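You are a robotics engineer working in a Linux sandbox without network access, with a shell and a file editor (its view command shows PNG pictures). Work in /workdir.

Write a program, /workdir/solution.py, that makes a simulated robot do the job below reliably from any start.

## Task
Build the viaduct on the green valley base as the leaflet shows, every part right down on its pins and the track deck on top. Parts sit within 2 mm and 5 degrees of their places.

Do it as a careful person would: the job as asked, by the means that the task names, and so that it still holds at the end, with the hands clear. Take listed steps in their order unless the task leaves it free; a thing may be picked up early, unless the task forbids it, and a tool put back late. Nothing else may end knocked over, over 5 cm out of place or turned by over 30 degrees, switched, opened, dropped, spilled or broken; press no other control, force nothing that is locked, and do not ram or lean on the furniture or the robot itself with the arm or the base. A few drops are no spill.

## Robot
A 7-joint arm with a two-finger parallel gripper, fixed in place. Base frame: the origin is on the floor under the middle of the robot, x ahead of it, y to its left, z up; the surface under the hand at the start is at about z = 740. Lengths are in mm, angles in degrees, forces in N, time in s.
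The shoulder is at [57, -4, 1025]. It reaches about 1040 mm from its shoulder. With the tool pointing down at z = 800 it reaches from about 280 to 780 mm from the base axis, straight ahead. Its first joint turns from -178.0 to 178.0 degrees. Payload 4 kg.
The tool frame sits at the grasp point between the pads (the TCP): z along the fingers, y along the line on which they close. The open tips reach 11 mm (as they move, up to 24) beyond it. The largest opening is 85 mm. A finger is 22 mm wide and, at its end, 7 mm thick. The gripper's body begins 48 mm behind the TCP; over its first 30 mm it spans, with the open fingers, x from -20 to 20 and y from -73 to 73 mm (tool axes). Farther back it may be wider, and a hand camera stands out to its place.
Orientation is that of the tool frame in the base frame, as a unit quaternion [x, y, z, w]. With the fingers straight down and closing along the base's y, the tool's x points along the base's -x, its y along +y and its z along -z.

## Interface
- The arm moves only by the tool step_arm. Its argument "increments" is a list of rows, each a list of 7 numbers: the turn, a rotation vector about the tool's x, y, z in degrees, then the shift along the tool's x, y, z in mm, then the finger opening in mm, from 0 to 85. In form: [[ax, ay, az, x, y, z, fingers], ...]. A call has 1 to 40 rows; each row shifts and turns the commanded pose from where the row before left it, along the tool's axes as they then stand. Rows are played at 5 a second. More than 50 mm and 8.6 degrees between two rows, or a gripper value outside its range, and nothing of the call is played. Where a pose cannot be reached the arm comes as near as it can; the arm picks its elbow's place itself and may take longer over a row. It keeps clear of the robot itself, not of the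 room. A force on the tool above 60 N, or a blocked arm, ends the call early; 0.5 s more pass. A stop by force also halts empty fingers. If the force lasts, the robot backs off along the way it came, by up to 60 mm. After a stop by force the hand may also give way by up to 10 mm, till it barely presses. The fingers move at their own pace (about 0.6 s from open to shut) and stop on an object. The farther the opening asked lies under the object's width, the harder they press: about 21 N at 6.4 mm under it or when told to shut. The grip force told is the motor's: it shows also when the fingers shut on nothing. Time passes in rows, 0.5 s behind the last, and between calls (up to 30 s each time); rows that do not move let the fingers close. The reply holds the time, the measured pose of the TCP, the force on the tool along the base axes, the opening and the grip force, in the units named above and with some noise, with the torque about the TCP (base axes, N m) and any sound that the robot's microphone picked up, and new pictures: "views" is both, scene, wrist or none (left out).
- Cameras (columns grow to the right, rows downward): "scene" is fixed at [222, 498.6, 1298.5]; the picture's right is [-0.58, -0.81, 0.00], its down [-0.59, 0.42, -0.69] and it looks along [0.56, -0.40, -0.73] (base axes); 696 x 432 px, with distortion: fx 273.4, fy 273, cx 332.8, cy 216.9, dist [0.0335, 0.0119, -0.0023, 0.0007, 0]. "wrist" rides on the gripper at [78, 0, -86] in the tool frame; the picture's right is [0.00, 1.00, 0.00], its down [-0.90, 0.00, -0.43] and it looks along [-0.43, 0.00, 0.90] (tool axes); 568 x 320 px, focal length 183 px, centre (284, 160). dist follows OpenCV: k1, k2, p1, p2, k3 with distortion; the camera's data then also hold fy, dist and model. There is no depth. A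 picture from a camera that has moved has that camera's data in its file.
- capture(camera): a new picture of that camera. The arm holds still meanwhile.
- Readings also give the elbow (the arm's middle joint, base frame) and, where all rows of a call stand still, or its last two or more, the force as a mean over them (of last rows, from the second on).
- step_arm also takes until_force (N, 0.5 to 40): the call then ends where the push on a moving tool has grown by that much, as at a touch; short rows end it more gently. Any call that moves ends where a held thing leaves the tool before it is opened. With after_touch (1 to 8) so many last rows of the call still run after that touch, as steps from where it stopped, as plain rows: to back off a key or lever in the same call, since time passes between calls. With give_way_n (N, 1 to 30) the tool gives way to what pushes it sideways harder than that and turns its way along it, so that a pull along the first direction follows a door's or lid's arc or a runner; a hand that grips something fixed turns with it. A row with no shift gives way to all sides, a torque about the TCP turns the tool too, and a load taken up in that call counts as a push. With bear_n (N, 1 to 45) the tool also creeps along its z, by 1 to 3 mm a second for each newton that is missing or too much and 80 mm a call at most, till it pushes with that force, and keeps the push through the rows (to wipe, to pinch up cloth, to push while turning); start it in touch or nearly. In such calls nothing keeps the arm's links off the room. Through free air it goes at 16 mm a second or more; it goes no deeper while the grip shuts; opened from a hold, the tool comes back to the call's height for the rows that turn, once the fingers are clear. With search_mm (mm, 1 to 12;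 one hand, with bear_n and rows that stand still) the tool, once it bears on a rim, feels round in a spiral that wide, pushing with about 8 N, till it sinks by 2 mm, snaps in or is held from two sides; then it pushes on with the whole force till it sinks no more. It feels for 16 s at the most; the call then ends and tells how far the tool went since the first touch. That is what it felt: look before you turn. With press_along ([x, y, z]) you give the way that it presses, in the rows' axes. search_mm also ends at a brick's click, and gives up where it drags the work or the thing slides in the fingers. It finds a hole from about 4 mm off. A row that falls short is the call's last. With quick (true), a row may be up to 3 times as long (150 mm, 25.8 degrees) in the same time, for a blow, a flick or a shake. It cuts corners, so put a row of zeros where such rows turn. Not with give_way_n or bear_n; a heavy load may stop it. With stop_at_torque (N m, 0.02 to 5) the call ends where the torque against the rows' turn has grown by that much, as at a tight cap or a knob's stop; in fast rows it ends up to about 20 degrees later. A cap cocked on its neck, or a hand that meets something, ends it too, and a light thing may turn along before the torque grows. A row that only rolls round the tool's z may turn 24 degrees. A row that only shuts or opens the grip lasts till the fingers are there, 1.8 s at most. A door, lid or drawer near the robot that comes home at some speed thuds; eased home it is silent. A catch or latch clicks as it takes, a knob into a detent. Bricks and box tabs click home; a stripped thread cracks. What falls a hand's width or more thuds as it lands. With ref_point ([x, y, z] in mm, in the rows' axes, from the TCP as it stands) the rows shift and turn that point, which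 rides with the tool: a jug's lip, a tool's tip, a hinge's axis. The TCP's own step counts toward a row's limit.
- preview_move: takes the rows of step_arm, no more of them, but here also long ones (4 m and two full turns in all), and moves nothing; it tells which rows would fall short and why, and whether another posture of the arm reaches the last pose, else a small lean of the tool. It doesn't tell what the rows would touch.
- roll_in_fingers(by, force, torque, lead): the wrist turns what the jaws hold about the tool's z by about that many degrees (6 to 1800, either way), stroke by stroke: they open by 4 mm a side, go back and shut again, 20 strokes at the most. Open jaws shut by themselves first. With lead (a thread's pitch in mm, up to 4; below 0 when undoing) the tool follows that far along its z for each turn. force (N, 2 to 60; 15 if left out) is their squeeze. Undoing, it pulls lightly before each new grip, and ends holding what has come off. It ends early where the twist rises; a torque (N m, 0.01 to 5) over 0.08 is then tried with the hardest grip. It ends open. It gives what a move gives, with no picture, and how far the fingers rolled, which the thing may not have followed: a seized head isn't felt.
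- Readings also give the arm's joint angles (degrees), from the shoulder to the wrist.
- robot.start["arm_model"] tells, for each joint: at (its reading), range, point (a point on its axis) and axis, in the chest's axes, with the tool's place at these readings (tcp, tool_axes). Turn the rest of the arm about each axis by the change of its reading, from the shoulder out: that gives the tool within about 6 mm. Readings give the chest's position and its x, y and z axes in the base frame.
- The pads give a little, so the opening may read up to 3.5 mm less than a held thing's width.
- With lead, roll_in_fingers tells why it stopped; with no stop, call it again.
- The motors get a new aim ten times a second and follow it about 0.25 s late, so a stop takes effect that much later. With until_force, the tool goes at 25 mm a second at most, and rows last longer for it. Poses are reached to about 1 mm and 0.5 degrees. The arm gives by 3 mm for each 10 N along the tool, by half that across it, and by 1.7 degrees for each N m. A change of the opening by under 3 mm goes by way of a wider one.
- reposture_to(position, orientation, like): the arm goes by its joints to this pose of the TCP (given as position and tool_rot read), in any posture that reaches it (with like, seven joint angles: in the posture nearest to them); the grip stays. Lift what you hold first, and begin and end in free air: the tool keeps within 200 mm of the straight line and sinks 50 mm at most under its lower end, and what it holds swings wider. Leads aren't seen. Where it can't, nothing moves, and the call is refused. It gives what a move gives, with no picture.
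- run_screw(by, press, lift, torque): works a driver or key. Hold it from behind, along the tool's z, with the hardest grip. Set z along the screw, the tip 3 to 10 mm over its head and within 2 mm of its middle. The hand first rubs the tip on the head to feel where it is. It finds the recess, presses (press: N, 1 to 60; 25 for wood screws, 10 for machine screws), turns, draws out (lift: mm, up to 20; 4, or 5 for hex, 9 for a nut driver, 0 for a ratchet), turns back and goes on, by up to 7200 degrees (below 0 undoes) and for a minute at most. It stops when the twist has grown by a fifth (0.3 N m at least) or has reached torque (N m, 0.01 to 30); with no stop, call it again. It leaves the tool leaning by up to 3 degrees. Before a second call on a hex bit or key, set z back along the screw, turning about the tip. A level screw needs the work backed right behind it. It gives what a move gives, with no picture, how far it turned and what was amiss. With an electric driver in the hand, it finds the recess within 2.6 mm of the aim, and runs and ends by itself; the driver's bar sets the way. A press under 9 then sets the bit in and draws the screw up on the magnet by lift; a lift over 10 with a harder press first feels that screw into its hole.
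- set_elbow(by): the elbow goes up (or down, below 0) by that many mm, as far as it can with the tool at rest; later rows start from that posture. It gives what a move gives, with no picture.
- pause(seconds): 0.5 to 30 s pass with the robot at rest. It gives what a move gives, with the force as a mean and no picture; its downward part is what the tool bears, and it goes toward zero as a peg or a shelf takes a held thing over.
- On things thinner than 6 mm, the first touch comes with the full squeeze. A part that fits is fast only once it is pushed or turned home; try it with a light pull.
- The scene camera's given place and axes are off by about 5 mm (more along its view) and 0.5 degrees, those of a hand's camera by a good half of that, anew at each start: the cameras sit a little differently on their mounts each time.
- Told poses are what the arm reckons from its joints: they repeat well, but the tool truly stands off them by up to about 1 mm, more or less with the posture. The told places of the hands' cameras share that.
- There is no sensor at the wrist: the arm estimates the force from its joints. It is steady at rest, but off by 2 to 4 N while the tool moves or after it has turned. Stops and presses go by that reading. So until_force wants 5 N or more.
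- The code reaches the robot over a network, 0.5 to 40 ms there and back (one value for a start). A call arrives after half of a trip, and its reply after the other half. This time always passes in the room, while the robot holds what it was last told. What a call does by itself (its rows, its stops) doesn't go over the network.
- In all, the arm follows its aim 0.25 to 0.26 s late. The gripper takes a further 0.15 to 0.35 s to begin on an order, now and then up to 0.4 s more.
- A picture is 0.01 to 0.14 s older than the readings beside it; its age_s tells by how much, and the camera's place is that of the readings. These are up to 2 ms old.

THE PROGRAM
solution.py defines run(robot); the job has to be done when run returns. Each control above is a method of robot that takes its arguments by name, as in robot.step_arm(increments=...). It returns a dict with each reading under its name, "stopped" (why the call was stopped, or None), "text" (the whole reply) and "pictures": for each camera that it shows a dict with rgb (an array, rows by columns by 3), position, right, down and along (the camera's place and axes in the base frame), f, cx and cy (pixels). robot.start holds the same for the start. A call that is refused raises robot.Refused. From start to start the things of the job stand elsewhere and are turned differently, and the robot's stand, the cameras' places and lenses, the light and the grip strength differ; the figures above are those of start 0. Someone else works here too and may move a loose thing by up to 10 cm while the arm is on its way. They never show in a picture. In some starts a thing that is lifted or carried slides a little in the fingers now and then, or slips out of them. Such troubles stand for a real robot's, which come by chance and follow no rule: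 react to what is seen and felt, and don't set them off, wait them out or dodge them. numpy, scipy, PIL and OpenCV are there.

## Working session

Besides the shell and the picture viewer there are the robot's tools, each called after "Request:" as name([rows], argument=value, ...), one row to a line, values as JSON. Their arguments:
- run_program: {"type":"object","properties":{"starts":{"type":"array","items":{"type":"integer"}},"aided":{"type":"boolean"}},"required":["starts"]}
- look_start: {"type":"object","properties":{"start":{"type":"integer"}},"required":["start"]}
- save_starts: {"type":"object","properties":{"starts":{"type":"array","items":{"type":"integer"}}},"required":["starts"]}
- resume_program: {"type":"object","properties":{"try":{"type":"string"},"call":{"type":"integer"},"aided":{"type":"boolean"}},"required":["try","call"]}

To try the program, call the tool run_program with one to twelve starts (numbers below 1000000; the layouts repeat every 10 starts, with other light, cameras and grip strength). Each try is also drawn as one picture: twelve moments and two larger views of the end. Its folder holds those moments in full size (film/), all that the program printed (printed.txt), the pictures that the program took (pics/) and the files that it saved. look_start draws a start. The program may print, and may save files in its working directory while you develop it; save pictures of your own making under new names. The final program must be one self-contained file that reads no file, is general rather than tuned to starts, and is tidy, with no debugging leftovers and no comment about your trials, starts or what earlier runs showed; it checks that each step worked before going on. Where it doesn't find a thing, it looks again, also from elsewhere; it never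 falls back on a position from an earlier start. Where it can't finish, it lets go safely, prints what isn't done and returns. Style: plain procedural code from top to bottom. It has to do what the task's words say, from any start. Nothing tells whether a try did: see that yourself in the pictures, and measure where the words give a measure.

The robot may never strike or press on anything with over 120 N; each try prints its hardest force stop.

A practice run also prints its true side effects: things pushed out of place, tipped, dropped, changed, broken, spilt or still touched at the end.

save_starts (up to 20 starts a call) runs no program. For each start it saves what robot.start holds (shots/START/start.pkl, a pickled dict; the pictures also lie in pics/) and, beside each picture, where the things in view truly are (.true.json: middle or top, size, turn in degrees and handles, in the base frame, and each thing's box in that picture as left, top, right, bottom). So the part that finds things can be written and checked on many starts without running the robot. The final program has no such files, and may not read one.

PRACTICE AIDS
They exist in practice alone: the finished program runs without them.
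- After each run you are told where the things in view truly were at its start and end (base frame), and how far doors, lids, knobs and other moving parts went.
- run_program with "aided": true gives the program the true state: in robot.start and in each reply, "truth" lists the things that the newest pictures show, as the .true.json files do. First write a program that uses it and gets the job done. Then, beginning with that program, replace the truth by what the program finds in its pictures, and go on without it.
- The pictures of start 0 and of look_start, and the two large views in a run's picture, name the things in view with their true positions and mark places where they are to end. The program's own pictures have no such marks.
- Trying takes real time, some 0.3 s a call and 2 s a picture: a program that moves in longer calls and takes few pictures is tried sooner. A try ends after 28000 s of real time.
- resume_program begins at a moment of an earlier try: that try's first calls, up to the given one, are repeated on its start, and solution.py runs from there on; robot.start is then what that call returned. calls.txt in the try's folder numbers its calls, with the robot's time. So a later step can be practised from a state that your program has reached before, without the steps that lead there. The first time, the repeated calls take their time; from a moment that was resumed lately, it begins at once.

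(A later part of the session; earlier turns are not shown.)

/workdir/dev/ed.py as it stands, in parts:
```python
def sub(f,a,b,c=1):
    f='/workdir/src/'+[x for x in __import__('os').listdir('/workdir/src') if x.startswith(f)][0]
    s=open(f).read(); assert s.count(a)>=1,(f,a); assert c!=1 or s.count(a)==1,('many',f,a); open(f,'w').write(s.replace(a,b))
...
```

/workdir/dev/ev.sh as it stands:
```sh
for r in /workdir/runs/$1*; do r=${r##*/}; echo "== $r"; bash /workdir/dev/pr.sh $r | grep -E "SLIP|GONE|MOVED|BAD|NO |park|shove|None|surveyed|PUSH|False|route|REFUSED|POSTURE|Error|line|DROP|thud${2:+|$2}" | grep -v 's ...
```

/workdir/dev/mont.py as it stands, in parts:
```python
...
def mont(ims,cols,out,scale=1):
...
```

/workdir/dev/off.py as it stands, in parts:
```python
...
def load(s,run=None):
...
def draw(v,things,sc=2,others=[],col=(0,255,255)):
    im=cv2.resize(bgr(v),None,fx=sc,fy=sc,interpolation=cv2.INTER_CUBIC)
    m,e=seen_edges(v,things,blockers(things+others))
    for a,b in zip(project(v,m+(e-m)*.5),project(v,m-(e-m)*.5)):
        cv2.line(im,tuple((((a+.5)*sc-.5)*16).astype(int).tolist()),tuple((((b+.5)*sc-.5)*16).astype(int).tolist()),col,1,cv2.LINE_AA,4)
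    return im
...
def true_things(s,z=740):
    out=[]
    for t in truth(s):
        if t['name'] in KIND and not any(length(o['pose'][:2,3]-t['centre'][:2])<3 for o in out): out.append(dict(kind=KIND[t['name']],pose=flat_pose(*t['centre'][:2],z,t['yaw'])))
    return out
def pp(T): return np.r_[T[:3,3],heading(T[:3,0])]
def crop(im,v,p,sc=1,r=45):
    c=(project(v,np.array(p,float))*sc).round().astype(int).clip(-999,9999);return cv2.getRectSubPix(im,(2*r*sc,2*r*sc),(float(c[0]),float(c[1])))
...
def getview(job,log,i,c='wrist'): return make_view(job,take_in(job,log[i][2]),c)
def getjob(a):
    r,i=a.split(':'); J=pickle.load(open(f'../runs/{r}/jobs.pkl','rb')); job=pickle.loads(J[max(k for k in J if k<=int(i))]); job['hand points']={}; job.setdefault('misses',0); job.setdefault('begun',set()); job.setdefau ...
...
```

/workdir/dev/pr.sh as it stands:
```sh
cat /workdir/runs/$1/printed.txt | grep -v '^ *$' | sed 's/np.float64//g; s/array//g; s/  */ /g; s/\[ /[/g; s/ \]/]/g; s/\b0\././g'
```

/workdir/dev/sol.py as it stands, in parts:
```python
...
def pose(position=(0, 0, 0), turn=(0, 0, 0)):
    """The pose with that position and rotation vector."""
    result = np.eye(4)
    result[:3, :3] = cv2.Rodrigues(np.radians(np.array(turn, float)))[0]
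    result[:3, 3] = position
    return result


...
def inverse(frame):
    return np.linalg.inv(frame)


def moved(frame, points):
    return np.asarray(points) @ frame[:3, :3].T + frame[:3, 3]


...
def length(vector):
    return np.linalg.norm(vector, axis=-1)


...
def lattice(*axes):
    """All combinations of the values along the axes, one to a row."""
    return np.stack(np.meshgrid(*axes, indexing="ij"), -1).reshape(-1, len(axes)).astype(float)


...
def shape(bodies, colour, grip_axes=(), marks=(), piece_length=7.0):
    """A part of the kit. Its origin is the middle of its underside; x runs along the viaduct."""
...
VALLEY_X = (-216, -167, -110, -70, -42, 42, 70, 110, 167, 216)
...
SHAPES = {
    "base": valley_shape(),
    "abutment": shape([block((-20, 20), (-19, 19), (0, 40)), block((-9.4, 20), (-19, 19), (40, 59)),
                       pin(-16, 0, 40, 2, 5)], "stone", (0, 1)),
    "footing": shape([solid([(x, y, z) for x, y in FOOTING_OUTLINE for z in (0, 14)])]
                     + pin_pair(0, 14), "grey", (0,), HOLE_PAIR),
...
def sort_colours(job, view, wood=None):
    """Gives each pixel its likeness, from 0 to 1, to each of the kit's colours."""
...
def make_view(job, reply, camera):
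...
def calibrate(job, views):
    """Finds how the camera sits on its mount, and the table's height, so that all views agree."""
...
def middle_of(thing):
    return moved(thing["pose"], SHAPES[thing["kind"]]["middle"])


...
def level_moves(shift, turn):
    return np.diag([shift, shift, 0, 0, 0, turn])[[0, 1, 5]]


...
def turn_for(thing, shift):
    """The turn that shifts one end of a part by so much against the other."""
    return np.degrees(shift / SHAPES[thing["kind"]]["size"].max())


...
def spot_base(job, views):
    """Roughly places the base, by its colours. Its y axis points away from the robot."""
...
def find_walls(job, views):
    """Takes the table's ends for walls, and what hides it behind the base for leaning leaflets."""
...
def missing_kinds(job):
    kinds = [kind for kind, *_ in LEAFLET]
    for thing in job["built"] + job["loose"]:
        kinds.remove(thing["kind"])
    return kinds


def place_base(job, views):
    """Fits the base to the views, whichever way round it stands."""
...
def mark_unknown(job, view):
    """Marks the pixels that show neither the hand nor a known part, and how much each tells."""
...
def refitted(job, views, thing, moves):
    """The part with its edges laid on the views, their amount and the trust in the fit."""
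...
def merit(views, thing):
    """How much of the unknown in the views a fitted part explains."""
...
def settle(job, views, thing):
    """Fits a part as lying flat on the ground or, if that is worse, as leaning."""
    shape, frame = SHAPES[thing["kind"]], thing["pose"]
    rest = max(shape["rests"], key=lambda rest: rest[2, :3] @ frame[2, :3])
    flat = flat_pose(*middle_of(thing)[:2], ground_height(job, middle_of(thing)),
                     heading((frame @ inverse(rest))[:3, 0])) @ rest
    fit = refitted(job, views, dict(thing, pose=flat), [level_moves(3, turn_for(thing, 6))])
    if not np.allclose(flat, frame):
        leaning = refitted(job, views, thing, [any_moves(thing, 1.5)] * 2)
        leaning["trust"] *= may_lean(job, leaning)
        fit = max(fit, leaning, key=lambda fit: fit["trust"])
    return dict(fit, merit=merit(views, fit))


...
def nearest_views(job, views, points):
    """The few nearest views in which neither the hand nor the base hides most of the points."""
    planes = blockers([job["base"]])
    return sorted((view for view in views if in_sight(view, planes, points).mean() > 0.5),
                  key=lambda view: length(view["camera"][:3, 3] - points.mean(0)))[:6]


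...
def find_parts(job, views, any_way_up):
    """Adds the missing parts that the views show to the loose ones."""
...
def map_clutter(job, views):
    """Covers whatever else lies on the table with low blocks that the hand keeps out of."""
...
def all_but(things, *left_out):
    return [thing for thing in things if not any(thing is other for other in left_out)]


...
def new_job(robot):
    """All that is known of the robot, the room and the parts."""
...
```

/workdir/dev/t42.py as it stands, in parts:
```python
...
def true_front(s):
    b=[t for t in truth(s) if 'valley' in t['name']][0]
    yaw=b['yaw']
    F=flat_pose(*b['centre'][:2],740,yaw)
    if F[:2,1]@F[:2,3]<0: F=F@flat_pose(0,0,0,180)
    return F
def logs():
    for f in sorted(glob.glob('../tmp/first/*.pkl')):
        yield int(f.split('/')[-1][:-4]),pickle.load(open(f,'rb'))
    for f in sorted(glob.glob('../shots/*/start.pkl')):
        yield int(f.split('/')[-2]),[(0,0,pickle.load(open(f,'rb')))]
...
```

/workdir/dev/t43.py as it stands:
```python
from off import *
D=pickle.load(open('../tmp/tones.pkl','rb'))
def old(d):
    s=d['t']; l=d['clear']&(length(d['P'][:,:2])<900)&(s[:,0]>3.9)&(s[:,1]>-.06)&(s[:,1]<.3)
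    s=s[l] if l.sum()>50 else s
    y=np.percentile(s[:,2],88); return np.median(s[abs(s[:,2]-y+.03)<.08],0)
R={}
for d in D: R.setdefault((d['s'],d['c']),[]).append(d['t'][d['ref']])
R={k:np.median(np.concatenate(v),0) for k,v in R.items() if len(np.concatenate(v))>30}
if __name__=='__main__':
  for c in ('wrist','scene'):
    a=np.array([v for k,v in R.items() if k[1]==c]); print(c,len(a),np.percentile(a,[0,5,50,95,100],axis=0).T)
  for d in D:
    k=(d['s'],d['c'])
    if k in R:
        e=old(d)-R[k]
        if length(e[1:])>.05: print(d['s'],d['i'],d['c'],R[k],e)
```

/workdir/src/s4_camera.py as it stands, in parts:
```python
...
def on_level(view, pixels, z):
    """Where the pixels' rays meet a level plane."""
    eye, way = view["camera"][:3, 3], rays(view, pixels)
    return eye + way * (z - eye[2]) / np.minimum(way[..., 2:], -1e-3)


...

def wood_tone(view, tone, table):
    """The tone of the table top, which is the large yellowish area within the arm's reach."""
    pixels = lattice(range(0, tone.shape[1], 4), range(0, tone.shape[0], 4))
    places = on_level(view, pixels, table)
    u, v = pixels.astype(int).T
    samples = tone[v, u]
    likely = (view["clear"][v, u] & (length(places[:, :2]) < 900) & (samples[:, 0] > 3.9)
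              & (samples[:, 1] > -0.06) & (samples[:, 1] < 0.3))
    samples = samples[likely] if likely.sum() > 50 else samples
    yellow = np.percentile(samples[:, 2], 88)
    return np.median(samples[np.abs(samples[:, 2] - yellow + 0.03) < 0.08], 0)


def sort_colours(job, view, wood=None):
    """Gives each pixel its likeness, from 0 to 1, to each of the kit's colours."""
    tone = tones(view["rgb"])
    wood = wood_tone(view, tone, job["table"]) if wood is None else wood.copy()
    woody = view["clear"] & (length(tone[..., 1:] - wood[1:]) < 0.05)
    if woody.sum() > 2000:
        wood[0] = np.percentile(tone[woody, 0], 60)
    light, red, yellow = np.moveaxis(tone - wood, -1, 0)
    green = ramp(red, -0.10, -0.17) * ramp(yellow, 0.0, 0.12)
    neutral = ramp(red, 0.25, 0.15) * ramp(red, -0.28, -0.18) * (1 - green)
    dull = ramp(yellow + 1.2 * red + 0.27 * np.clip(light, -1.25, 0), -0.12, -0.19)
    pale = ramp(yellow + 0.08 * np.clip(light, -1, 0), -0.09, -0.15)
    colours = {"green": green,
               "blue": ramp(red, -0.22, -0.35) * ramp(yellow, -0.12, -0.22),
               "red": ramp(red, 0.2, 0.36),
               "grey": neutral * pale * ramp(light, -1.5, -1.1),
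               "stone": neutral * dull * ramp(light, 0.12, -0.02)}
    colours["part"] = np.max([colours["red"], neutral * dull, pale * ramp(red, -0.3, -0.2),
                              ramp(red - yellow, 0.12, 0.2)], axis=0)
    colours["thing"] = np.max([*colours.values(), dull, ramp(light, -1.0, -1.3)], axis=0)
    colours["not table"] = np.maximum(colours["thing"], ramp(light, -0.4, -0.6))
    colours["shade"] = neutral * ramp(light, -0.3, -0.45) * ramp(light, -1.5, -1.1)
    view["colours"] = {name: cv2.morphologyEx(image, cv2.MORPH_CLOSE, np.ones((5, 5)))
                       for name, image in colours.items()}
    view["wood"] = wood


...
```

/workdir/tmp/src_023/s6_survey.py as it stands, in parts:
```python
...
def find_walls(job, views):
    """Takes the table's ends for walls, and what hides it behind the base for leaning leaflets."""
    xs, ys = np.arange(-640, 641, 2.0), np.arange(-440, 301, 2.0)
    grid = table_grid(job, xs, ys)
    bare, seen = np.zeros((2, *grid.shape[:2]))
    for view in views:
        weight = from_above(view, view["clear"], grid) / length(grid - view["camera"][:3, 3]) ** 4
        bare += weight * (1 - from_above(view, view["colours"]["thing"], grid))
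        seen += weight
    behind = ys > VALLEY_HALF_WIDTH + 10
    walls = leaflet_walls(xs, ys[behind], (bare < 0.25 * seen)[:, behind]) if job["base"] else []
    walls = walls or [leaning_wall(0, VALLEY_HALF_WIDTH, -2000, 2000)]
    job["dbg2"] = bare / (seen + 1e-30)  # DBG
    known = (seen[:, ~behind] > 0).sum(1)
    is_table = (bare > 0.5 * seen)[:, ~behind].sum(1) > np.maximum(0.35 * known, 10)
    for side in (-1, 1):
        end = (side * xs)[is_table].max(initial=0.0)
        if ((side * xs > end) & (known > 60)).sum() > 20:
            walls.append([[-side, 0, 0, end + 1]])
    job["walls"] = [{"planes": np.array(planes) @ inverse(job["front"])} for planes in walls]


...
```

```bash
cd /workdir/dev; export OMP_NUM_THREADS=1; python3 - <<'E'
s=open('t42.py').read()
a=s.index("    b=[t"); b=s.index("def logs")
s=s[:a]+"    return getjob(f'023_start{60+s}:60')['front']\n"+s[b:]
s=s.replace(":60')",":120')")
open('t42.py','w').write(s)
E
time python3 t42.py; python3 t43.py
```

```text
{0: array([770.19, -57.88, 739.91, -90.03]), 1: array([720.04,  42.59, 739.8 , -89.97]), 2: array([719.74,  -7.63, 740.2 , -90.03]), 3: array([ 574.87, -512.57,  740.2 , -134.91]), 4: array([720.19,  43.47, 740.2 , -89.92]), 5: array([768.53,  41.69, 739.92, -90.07]), 6: array([719.77, -57.46, 740.2 , -89.99]), 7: array([770.28,  -6.58, 739.97, -89.9 ]), 8: array([769.65,  42.66, 740.02, -90.05]), 9: array([ 719.51, -107.28,  740.2 ,  -90.  ])}
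978
wrist 194 [[ 4.36  4.67  4.83  5.01  5.14]
 [-0.01  0.03  0.08  0.13  0.2 ]
 [ 0.12  0.2   0.26  0.32  0.38]]
scene 194 [[ 4.43  4.65  4.83  5.    5.13]
 [-0.07  0.03  0.08  0.14  0.18]
 [ 0.18  0.21  0.26  0.33  0.36]]
92 4 wrist [4.94 0.2  0.32] [-0.81 -0.25  0.37]
92 5 wrist [4.94 0.2  0.32] [-0.4  -0.16  0.28]
1040 0 scene [ 5.01 -0.07  0.2 ] [-0.13  0.03  0.05]
real	0m28.186s
user	0m24.875s
sys	0m4.226s
```

```bash
cd /workdir/dev; export OMP_NUM_THREADS=1; cat > t44.py <<'E'
from t43 import *
def new(d,k,p,dl):
    s=d['t']; l=d['clear']&(length(d['P'][:,:2])<900)
    s=s[l] if l.sum()>50 else s
    s=s[s[:,0]>np.percentile(s[:,0],80)-dl]
    w=s@(0,k,1)
    t=np.median(s[abs(w-np.percentile(w,p))<.05],0)
    return np.median(s[length(s[:,1:]-t[1:])<.08],0)
for k,p,dl in [(2,85,.7),(3,85,.7),(3,80,.7),(3,75,.7),(3,90,.7),(3,85,1.),(3,85,.5),(3,70,.7),(3,60,.7),(3,95,.7),(3,85,9)]:
    E=np.array([new(d,k,p,dl)-R[d['s'],d['c']] for d in D if (d['s'],d['c']) in R])
    O=np.array([new(d,k,p,dl)-old(d) for d in D])
    print(k,p,dl,np.percentile(length(E[:,1:]),[50,95,99,100]).round(3),(length(E[:,1:])>.06).sum(),np.median(O,0).round(3).tolist(),np.percentile(abs(O),99,axis=0).round(3).tolist())
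E=np.array([old(d)-R[d['s'],d['c']] for d in D if (d['s'],d['c']) in R]);print(np.percentile(length(E[:,1:]),[50,95,99,100]).round(3))
E
python3 t44.py
```

```text
2 85 0.7 [0.01 0.02 0.02 0.03] 0 [0.00800000037997961, -0.0, 0.0010000000474974513] [0.027000000700354576, 0.0010000000474974513, 0.003000000026077032]
3 85 0.7 [0.01 0.02 0.02 0.03] 0 [0.007000000216066837, -0.0, 0.0010000000474974513] [0.026000000536441803, 0.0010000000474974513, 0.004000000189989805]
3 80 0.7 [0.01 0.01 0.02 0.27] 1 [0.00800000037997961, -0.0, 0.0] [0.029999999329447746, 0.0010000000474974513, 0.0020000000949949026]
3 75 0.7 [0.01 0.01 0.02 0.28] 1 [0.008999999612569809, -0.0, 0.0] [0.03200000151991844, 0.0020000000949949026, 0.0020000000949949026]
3 90 0.7 [0.01 0.02 0.02 0.03] 0 [0.006000000052154064, 0.0, 0.0010000000474974513] [0.04600000008940697, 0.003000000026077032, 0.00800000037997961]
3 85 1.0 [0.01 0.02 0.02 0.03] 0 [0.004000000189989805, 0.0, 0.0010000000474974513] [0.028999999165534973, 0.0020000000949949026, 0.004999999888241291]
3 85 0.5 [0.01 0.01 0.02 0.02] 0 [0.014000000432133675, -0.0010000000474974513, 0.0] [0.050999999046325684, 0.0020000000949949026, 0.0020000000949949026]
3 70 0.7 [0.01 0.01 0.02 0.28] 7 [0.008999999612569809, -0.0010000000474974513, 0.0] [0.1589999943971634, 0.017000000923871994, 0.03400000184774399]
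3 60 0.7 [0.01 0.28 0.43 0.45] 112 [0.009999999776482582, -0.0010000000474974513, -0.0] [0.4350000023841858, 0.26899999380111694, 0.3319999873638153]
3 95 0.7 [0.01 0.02 0.03 0.03] 0 [-0.003000000026077032, 0.0010000000474974513, 0.003000000026077032] [0.1340000033378601, 0.00800000037997961, 0.017999999225139618]
3 85 9 [0.01 0.02 0.02 0.03] 0 [0.0020000000949949026, 0.0, 0.0010000000474974513] [0.07500000298023224, 0.004999999888241291, 0.008999999612569809]
[0.01 0.02 0.02 0.44]
```

```bash
cd /workdir/dev; export OMP_NUM_THREADS=1; cat ed.py | head -30; cat t32.py; cat ../build.sh; python3 - <<'E'
from ed import *
import re
p='../src/s4_camera.py'; s=open(p).read()
a=s.index('def wood_tone'); b=s.index('def sort_colours')
s=s[:a]+'''def wood_tone(view, tone, table):
    """The tone of the table top: of the large, light areas within the arm's reach, the warmest."""
    pixels = lattice(range(0, tone.shape[1], 4), range(0, tone.shape[0], 4))
    u, v = pixels.astype(int).T
    near = view["clear"][v, u] & (length(on_level(view, pixels, table)[:, :2]) < 900)
    samples = tone[v, u][near] if near.sum() > 50 else tone[v, u]
    samples = samples[samples[:, 0] > np.percentile(samples[:, 0], 80) - 0.7]
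    warmth = samples @ (0, 3, 1)
    warm = np.median(samples[np.abs(warmth - np.percentile(warmth, 88)).argsort()[:200]], axis=0)
    return np.median(samples[length(samples[:, 1:] - warm[1:]) < 0.08], axis=0)


'''+s[b:]
open(p,'w').write(s)
p='../src/s6_survey.py'; s=open(p).read()
s=s.replace("max(initial=0.0)","max(initial=max(VALLEY_X))")
open(p,'w').write(s)
E
cd ..; bash build.sh
```

```text
def sub(f,a,b,c=1):
    f='/workdir/src/'+[x for x in __import__('os').listdir('/workdir/src') if x.startswith(f)][0]
    s=open(f).read(); assert s.count(a)>=1,(f,a); assert c!=1 or s.count(a)==1,('many',f,a); open(f,'w').write(s.replace(a,b))
def fn(f,name,new):
    f='/workdir/src/'+[x for x in __import__('os').listdir('/workdir/src') if x.startswith(f)][0]
    s=open(f).read(); i=s.index(f'\ndef {name}(')+1; j=s.find('\n\n\n',i); j=len(s) if j<0 else j+3
    open(f,'w').write(s[:i]+(new.strip('\n')+('\n\n\n' if j<len(s) or s.endswith('\n\n\n') else '\n') if new.strip() else '')+s[j:])
# initial stock on recorded surveys
from t31 import *
for r in sys.argv[2:]:
    job=getjob(r+':'+str(min(pickle.load(open(f'../runs/{r}/jobs.pkl','rb'))))); n=min(pickle.load(open(f'../runs/{r}/jobs.pkl','rb')))
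    job,views=case(f'{r}:{n}',1,n); views=views[-14:]
    old=job['loose']; job['loose']=[]
    t=time.time(); find_parts(job,views,sys.argv[1]=='1'); t=time.time()-t
    bad=[]
    for o in old:
        m=min(job['loose'],key=lambda x:length(middle_of(x)-middle_of(o)))
        e=inverse(o['pose'])@m['pose']; a=length(turn_of(e))
        if o['kind']!='abutment': a=min(a,length(turn_of(e@flat_pose(0,0,0,180))))
        if m['kind']!=o['kind'] or length(e[:3,3])>1.5 or a>3: bad.append((o['kind'],middle_of(o).round(),round(o['trust'],2),m['kind'],e[:3,3],turn_of(e),round(m['trust'],2)))
    print(r,round(t),missing_kinds(job),round(min(x['trust'] for x in job['loose']),2),bad,flush=True)
cd /workdir; cat src/s*.py > dev/sol.py
if [ "$1" = final ]; then grep -v '# DBG' dev/sol.py > solution.py; else cat dev/sol.py dev/wrap.py $1 > solution.py; fi
python3 -m py_compile solution.py
```

```bash
cd /workdir/dev; export OMP_NUM_THREADS=1; cat > t45.py <<'E'
# start pictures only: base spotting and first walls
from t42 import *
FR={k:true_front(k) for k in range(10)}
n=0;miss=[];W={}
for s,log in logs():
    job=new_job(types.SimpleNamespace(start=log[0][2]))
    v0=[make_view(job,job['reply'],c) for c in job['reply']['pictures']]
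    n+=1
    if not spot_base(job,v0): miss.append(s); continue
    e=pp(inverse(FR[s%10])@job['front'])
    find_walls(job,v0)
    w=[(x['planes']@job['front'])[0] for x in job['walls'][1:]]
    W.setdefault(s%10,[]).append(tuple(int(-x[0]*x[3]+e[0]) for x in w))
    if abs(e[0])>20 or abs(e[1])>20 or abs(e[3])>4: print(s,e)
print(n,miss)
for k in W: print(k,sorted(W[k]))
E
time python3 t45.py
```

```text
27 [-6.58 -2.66  0.03 -4.06]
1026 [-21.13   2.9   -0.2   -0.41]
1041 [21.42  3.91  0.2  -1.27]
1063 [11.9  34.85 -0.2   2.55]
1080 [24.69 14.3   0.09 -1.93]
1095 [ 8.59 26.59  0.08 -0.81]
194 []
0 [(-533, 326), (314,), (328,), (330,), (331,), (331,), (332,), (333,), (334,), (334,), (335,), (336,), (337,), (338,), (338,), (340,), (340,), (342,), (342,), (349,)]
1 [(-587, 348), (-569, 328), (-565, 338), (-508, 321), (316,), (326,), (331,), (331,), (332,), (333,), (333,), (335,), (335,), (336,), (337,), (337,), (337,), (338,), (338,), (342,)]
2 [(-596, 329), (-576, 335), (-572, 333), (-433, 326), (312,), (320,), (323,), (328,), (332,), (333,), (334,), (337,), (337,), (339,), (339,), (343,), (344,), (345,), (345,), (350,)]
3 [(), (-487, 326), (-453, 324), (305,), (306,), (320,), (324,), (325,), (329,), (332,), (335,), (335,), (337,), (337,), (340,), (342,), (342,), (343,), (344,), (347,)]
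4 [(-597, 342), (-539, 334), (322,), (327,), (327,), (327,), (331,), (331,), (332,), (338,), (338,), (339,), (340,), (341,), (342,), (343,), (344,), (346,), (355,)]
5 [(-499, 332), (314,), (328,), (329,), (330,), (331,), (331,), (331,), (332,), (332,), (333,), (336,), (336,), (337,), (338,), (339,), (340,), (341,), (343,), (344,)]
6 [(308,), (315,), (327,), (328,), (329,), (331,), (331,), (333,), (334,), (335,), (335,), (336,), (337,), (339,), (341,), (343,), (347,), (350,), (350,)]
7 [(324,), (327,), (330,), (332,), (332,), (332,), (334,), (335,), (336,), (336,), (337,), (338,), (338,), (339,), (339,), (340,), (341,), (342,), (342,), (342,)]
8 [(-491, 328), (319,), (319,), (322,), (324,), (325,), (329,), (329,), (329,), (331,), (331,), (332,), (332,), (333,), (336,), (341,), (341,), (345,)]
9 [(327,), (330,), (333,), (335,), (336,), (336,), (340,), (340,), (341,), (342,), (344,), (344,), (344,), (344,), (344,), (346,), (347,), (349,)]
real	1m49.627s
user	1m36.331s
sys	0m14.605s
```

```bash
cd /workdir; bash dev/ev.sh 027 2>&1 | cut -c1-190 | head -70
```

```text
== 027_start90
[50] STEP abutment 190 park abutment [608. -348.] [. . 1.] .9
[66] parked 1.33
# 215 POSTURE [-13. 58. -. 39. -2. 73. 13.] [-15.8 59.1 -3.0 42.2 -5.6 84.2 124.6]
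[216] SLIPPED [689.5 -120.4 874.9]
== 027_start91
[138] parked .1
[343] route 0 [854 900 925]
[382] route 0 [880 860 921]
[406] route 0 [881 860 921]
== 027_start92
[12] route 0 None
[12] route 0 None
[12] route 0 None
[12] route 0 None
[12] route 0 None
[12] route 0 None
[12] route 0 None
[12] route 0 None
== 027_start93
[41] SLIPPED [566.5 -174.2 854.7]
[96] SLIPPED [650.8 -292.9 811.5]
[156] STEP footing 90 park footing [603. -385.] [. . 1.] 3.0
[169] parked .87
== 027_start94
[63] PUSH 5.41
[292] STEP girder 135 park girder [646. 52.] [. . 1.] 6.3
[305] parked .16
[379] route 0 [900 860 914]
[406] route 0 [900 860 914]
== 027_start95
[104] STEP footing 90 park footing [780. 317.] [. . 1.] 7.9
# 117 REFUSED reposture_to it found no way there; nothing moved
# 118 REFUSED reposture_to it found no way there; nothing moved
[123] parked -.03
[404] route 0 [900 860 919]
[430] route 0 [900 860 919]
== 027_start96
[216] STEP cap 90 park cap [703. -306.] [. . 1.] 5.6
[231] parked 1.23
== 027_start97
[212] STEP cap 90 shove cap [770. -254.] [. . 1.] 4.0
[236] route 0 [859 860 885]
[249] STEP cap 90 shove cap [737. -256.] [. . 1.] 1.9
[271] route 0 [860 860 887]
[283] route 0 [888 860 855]
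[310] BAD GRIP
[403] SLIPPED [691.3 225.9 854.7]
== 027_start98
# 42 step_arm 123.8 None {heard: thud}
# 43 POSTURE [10. 70. . 16. -20. 88. 80.] [52.2 27.9 18.0 104.2 15.7 45.4 -88.1]
[44] SLIPPED [472.9 207.2 900.1]
[70] parked 10.6
# 129 POSTURE [11. 72. . 16. -. 90. -11.] [11.0 57.9 -.7 47.4 .6 74.3 -63.1]
[130] SLIPPED [708.7 130.4 855.3]
[131] route 0 [855 860 875]
[260] SLIPPED [768.9 -45.7 874.7]
[263] seated? pier [1.54 2.02 . . . .75] False .32 .22
[280] seated? pier [-5.88 -5.1 9.52 .93 2.77 1.03] False .29 .19
[314] STEP medium pier 90 park medium pier [648. 166.] [-1. . .] 5.5
[329] parked -.34
# 463 reposture_to 921.8 the held thing left the tool; the commanded pose is now the measured one {heard: thud
# 463 POSTURE [2. 67. -. 16. -10. 94. 86.] [15.6 53.6 -2.1 48.5 -4.3 69.9 43.2]
[464] SLIPPED [709.9 227.7 904.4]
[545] parked -.81
[620] route 0 [900 860 919]
[624] seated? deck [.95 -.18 2.05 -.86 -.56 .04] False .8 .8
[667] route 0 [900 860 919]
[693] route 0 [900 860 919]
== 027_start99
```

```bash
cd /workdir/dev; export OMP_NUM_THREADS=1; cat > t46.py <<'E'
from t42 import *
def go(s,target):
    log=pickle.load(open(f'../tmp/first/{s}.pkl','rb'))
    job=new_job(types.SimpleNamespace(start=log[0][2]))
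    w=make_view(job,job['reply'],'wrist')['wood']
    d=np.array(target)-w
    g=d[0]+(-d[1]+d[2])/3; gain=np.exp([g+d[1],g,g-d[2]])
    for e in log:
        for p in e[2]['pictures'].values(): p['rgb']=np.clip(np.asarray(p['rgb'])*gain,0,255).round()
    job=new_job(types.SimpleNamespace(start=log[0][2]))
    v0=[make_view(job,job['reply'],c) for c in job['reply']['pictures']]
    ok=spot_base(job,v0)
    if not ok: print(s,'not spotted'); job['front']=true_front(s%10)
    idx=[i for i,e in enumerate(log) if i and 'wrist' in e[2]['pictures']]
    if any('scene' in e[2]['pictures'] for e in log[1:]): idx=idx[1:]
    views=[getview(job,log,i) for i in idx[:4]]
    job["wood"] = np.median([view["wood"] for view in views], axis=0)
    for view in views: sort_colours(job, view, job["wood"])
    spot_base(job,views);find_walls(job,views)
    views+=[getview(job,log,i) for i in idx[4:14]]
    c=calibrate(job,views); b=place_base(job,views)
    if not(c and b): print(s,target,'FAIL',c,b); return
    find_parts(job,views,False); map_clutter(job,views)
    T=true_things(s); bad=[]
    for m in job['loose']:
        o=min(T,key=lambda x:length(middle_of(x)-middle_of(m)))
        if o['kind']!=m['kind'] or length(middle_of(o)-middle_of(m))>3: bad.append((m['kind'],o['kind'],(middle_of(o)-middle_of(m)).round()))
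    print(s,target,missing_kinds(job),round(min(x['trust'] for x in job['loose']),2),len(job['clutter']),len(job['walls']),bad,flush=True)
TS=[(5.2,.25,.3),(5.2,-.08,.15),(4.3,.24,.12),(4.3,-.08,.42),(5.25,.1,.42),(4.25,.08,.26),(5.25,.08,.12),(5.1,.25,.42),(4.8,.26,.12),(4.8,-.1,.42)]
k=int(sys.argv[1])
for j,t in enumerate(TS): go([60,50][k]+(j+3*k)%10,t)
E
(timeout 560 python3 t46.py 0 > ../tmp/o0 2>&1 & timeout 560 python3 t46.py 1 > ../tmp/o1 2>&1; wait); cat ../tmp/o0 ../tmp/o1
```

```text
60 (5.2, 0.25, 0.3) [] 0.52 86 4 []
61 (5.2, -0.08, 0.15) [] 0.58 90 4 [('deck', 'deck', array([-0.,  9.,  0.]))]
62 (4.3, 0.24, 0.12) [] 0.64 87 4 []
63 (4.3, -0.08, 0.42) [] 0.58 90 4 []
64 (5.25, 0.1, 0.42) [] 0.61 88 4 []
65 (4.25, 0.08, 0.26) [] 0.54 88 4 []
66 (5.25, 0.08, 0.12) [] 0.6 88 4 []
67 (5.1, 0.25, 0.42) [] 0.69 89 4 []
68 (4.8, 0.26, 0.12) [] 0.71 87 4 []
69 (4.8, -0.1, 0.42) [] 0.6 89 4 []
53 (5.2, 0.25, 0.3) [] 0.55 95 4 []
54 (5.2, -0.08, 0.15) [] 0.62 87 4 []
55 (4.3, 0.24, 0.12) [] 0.72 91 4 []
56 (4.3, -0.08, 0.42) [] 0.69 88 4 []
57 (5.25, 0.1, 0.42) [] 0.73 88 4 []
58 (4.25, 0.08, 0.26) [] 0.58 83 4 []
59 (5.25, 0.08, 0.12) [] 0.59 86 4 []
50 (5.1, 0.25, 0.42) [] 0.52 86 4 []
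51 (4.8, 0.26, 0.12) [] 0.64 91 4 []
52 (4.8, -0.1, 0.42) [] 0.65 87 4 []
```

```bash
cd /workdir/dev; export OMP_NUM_THREADS=1; sed -e 's/^k=int.*//; s/^for j,t in enum.*//' -e 's/,bad,flush=True)/,bad,flush=True); return job,views/' t46.py > t47.py; cat >> t47.py <<'E'
if __name__=='__main__':
  job,views=go(61,(5.2,-.08,.15))
  d=[t for t in job['loose'] if t['kind']=='deck'][0]
  print(middle_of(d),d['trust'],d['merit'],[middle_of(t) for t in true_things(61) if t['kind']=='deck'])
  near=nearest_views(job,views,moved(d['pose'],SHAPES['deck']['skin']))
  job['loose']=all_but(job['loose'],d)
  for v in views: mark_unknown(job,v)
  for x in range(-12,13,3):
    f=refitted(job,near,dict(d,pose=d['pose']@pose((x,0,0))),[level_moves(1,.2)]); print(x,middle_of(f),round(f['trust'],3),merit(near,f))
  ims=[]
  for v in near:
    im=draw(v,[d],3)
    for e in (-180,180): ims.append(crop(im,v,moved(d['pose'],(e,0,8)),3,30))
  mont(ims,6,'../tmp/a.png',1)
E
python3 t47.py
```

```text
61 (5.2, -0.08, 0.15) [] 0.58 90 4 [('deck', 'deck', array([-0.,  9.,  0.]))]
[492.39  33.92 748.3 ] 0.5777020309807023 42898.62590732265 [array([492. ,  43. , 748.5])]
-12 [492.39  45.66 748.3 ] 0.629 45667.00922543876
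-9 [492.37  42.48 748.3 ] 0.673 48024.873856209866
-6 [492.37  42.35 748.3 ] 0.673 48035.75183425831
-3 [492.38  37.42 748.3 ] 0.611 44927.57288228767
0 [492.39  33.92 748.3 ] 0.578 42900.17947785954
3 [492.38  31.25 748.3 ] 0.576 42192.328108131536
6 [492.38  27.68 748.3 ] 0.573 41453.88754452659
9 [492.38  24.83 748.3 ] 0.575 41033.57174675496
12 [492.39  21.83 748.3 ] 0.572 40318.28897961253
```

View /workdir/tmp/a.png

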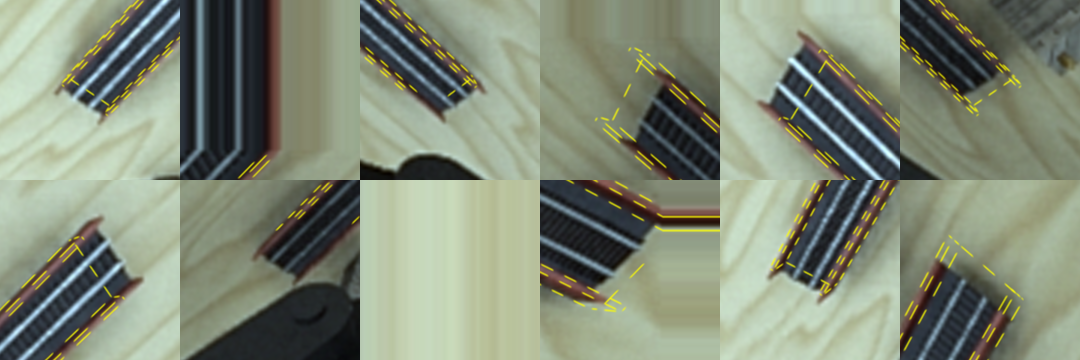

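```bash
cd /workdir/dev; export OMP_NUM_THREADS=1; python3 - <<'E'
from ed import *
sub('s7','''    fit = refitted(job, views, dict(thing, pose=flat), [level_moves(3, turn_for(thing, 6))])
''','''    moves = [level_moves(3, turn_for(thing, 6))]
    if thing["kind"] == "deck":
        moves.append([[*15 * flat[:3, 0], 0, 0, 0]])
    fit = refitted(job, views, dict(thing, pose=flat), moves)
''')
E
cd ..; bash build.sh; cd dev; cat > t48.py <<'E'
from t47 import *
k=int(sys.argv[1]); rg=np.random.default_rng(k)
if k==0: go(61,(5.2,-.08,.15))
for s in [[70,71,72,73,74,75,76,77,78,79,80,81,82,83,85,87,40,41,42],[90,91,93,94,95,96,97,98,99,30,31,32,33,34,35,36,37,38,39]][k]:
    go(s,tuple(rg.normal((4.85,.08,.26),(.22,.07,.07)).round(2).tolist()))
E
(timeout 570 python3 t48.py 0 > ../tmp/o0 2>&1 & timeout 570 python3 t48.py 1 > ../tmp/o1 2>&1; wait); cat ../tmp/o0 ../tmp/o1
```

```text
61 (5.2, -0.08, 0.15) [] 0.64 90 4 []
70 (4.88, 0.07, 0.3) [] 0.7 86 4 []
71 (4.87, 0.04, 0.29) [] 0.6 64 4 []
72 (5.14, 0.15, 0.21) [] 0.71 89 4 []
73 (4.57, 0.04, 0.26) [] 0.59 90 4 []
74 (4.34, 0.06, 0.17) [] 0.7 57 4 []
75 (4.69, 0.04, 0.24) [] 0.53 56 4 []
76 (4.94, 0.15, 0.25) [] 0.58 87 4 []
77 (5.15, 0.03, 0.28) [] 0.72 92 4 []
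78 (5.05, 0.09, 0.21) [] 0.63 90 4 []
79 (4.65, 0.05, 0.28) [] 0.65 87 4 []
90 (4.93, 0.14, 0.28) [] 0.65 82 4 []
91 (4.56, 0.14, 0.29) [] 0.62 86 4 []
93 (4.73, 0.12, 0.29) [] 0.6 91 4 []
94 (4.91, 0.08, 0.3) [] 0.72 91 4 []
95 (4.69, 0.07, 0.23) [] 0.67 91 4 []
96 (4.98, 0.08, 0.24) [] 0.7 89 4 []
97 (4.68, 0.06, 0.26) [] 0.69 86 4 []
98 (4.79, 0.17, 0.33) [] 0.64 89 4 []
99 (4.25, -0.05, 0.25) [] 0.64 86 4 []
30 (4.76, 0.09, 0.28) [] 0.53 88 4 []
31 (5.32, 0.0, 0.23) [] 0.68 88 4 []
```

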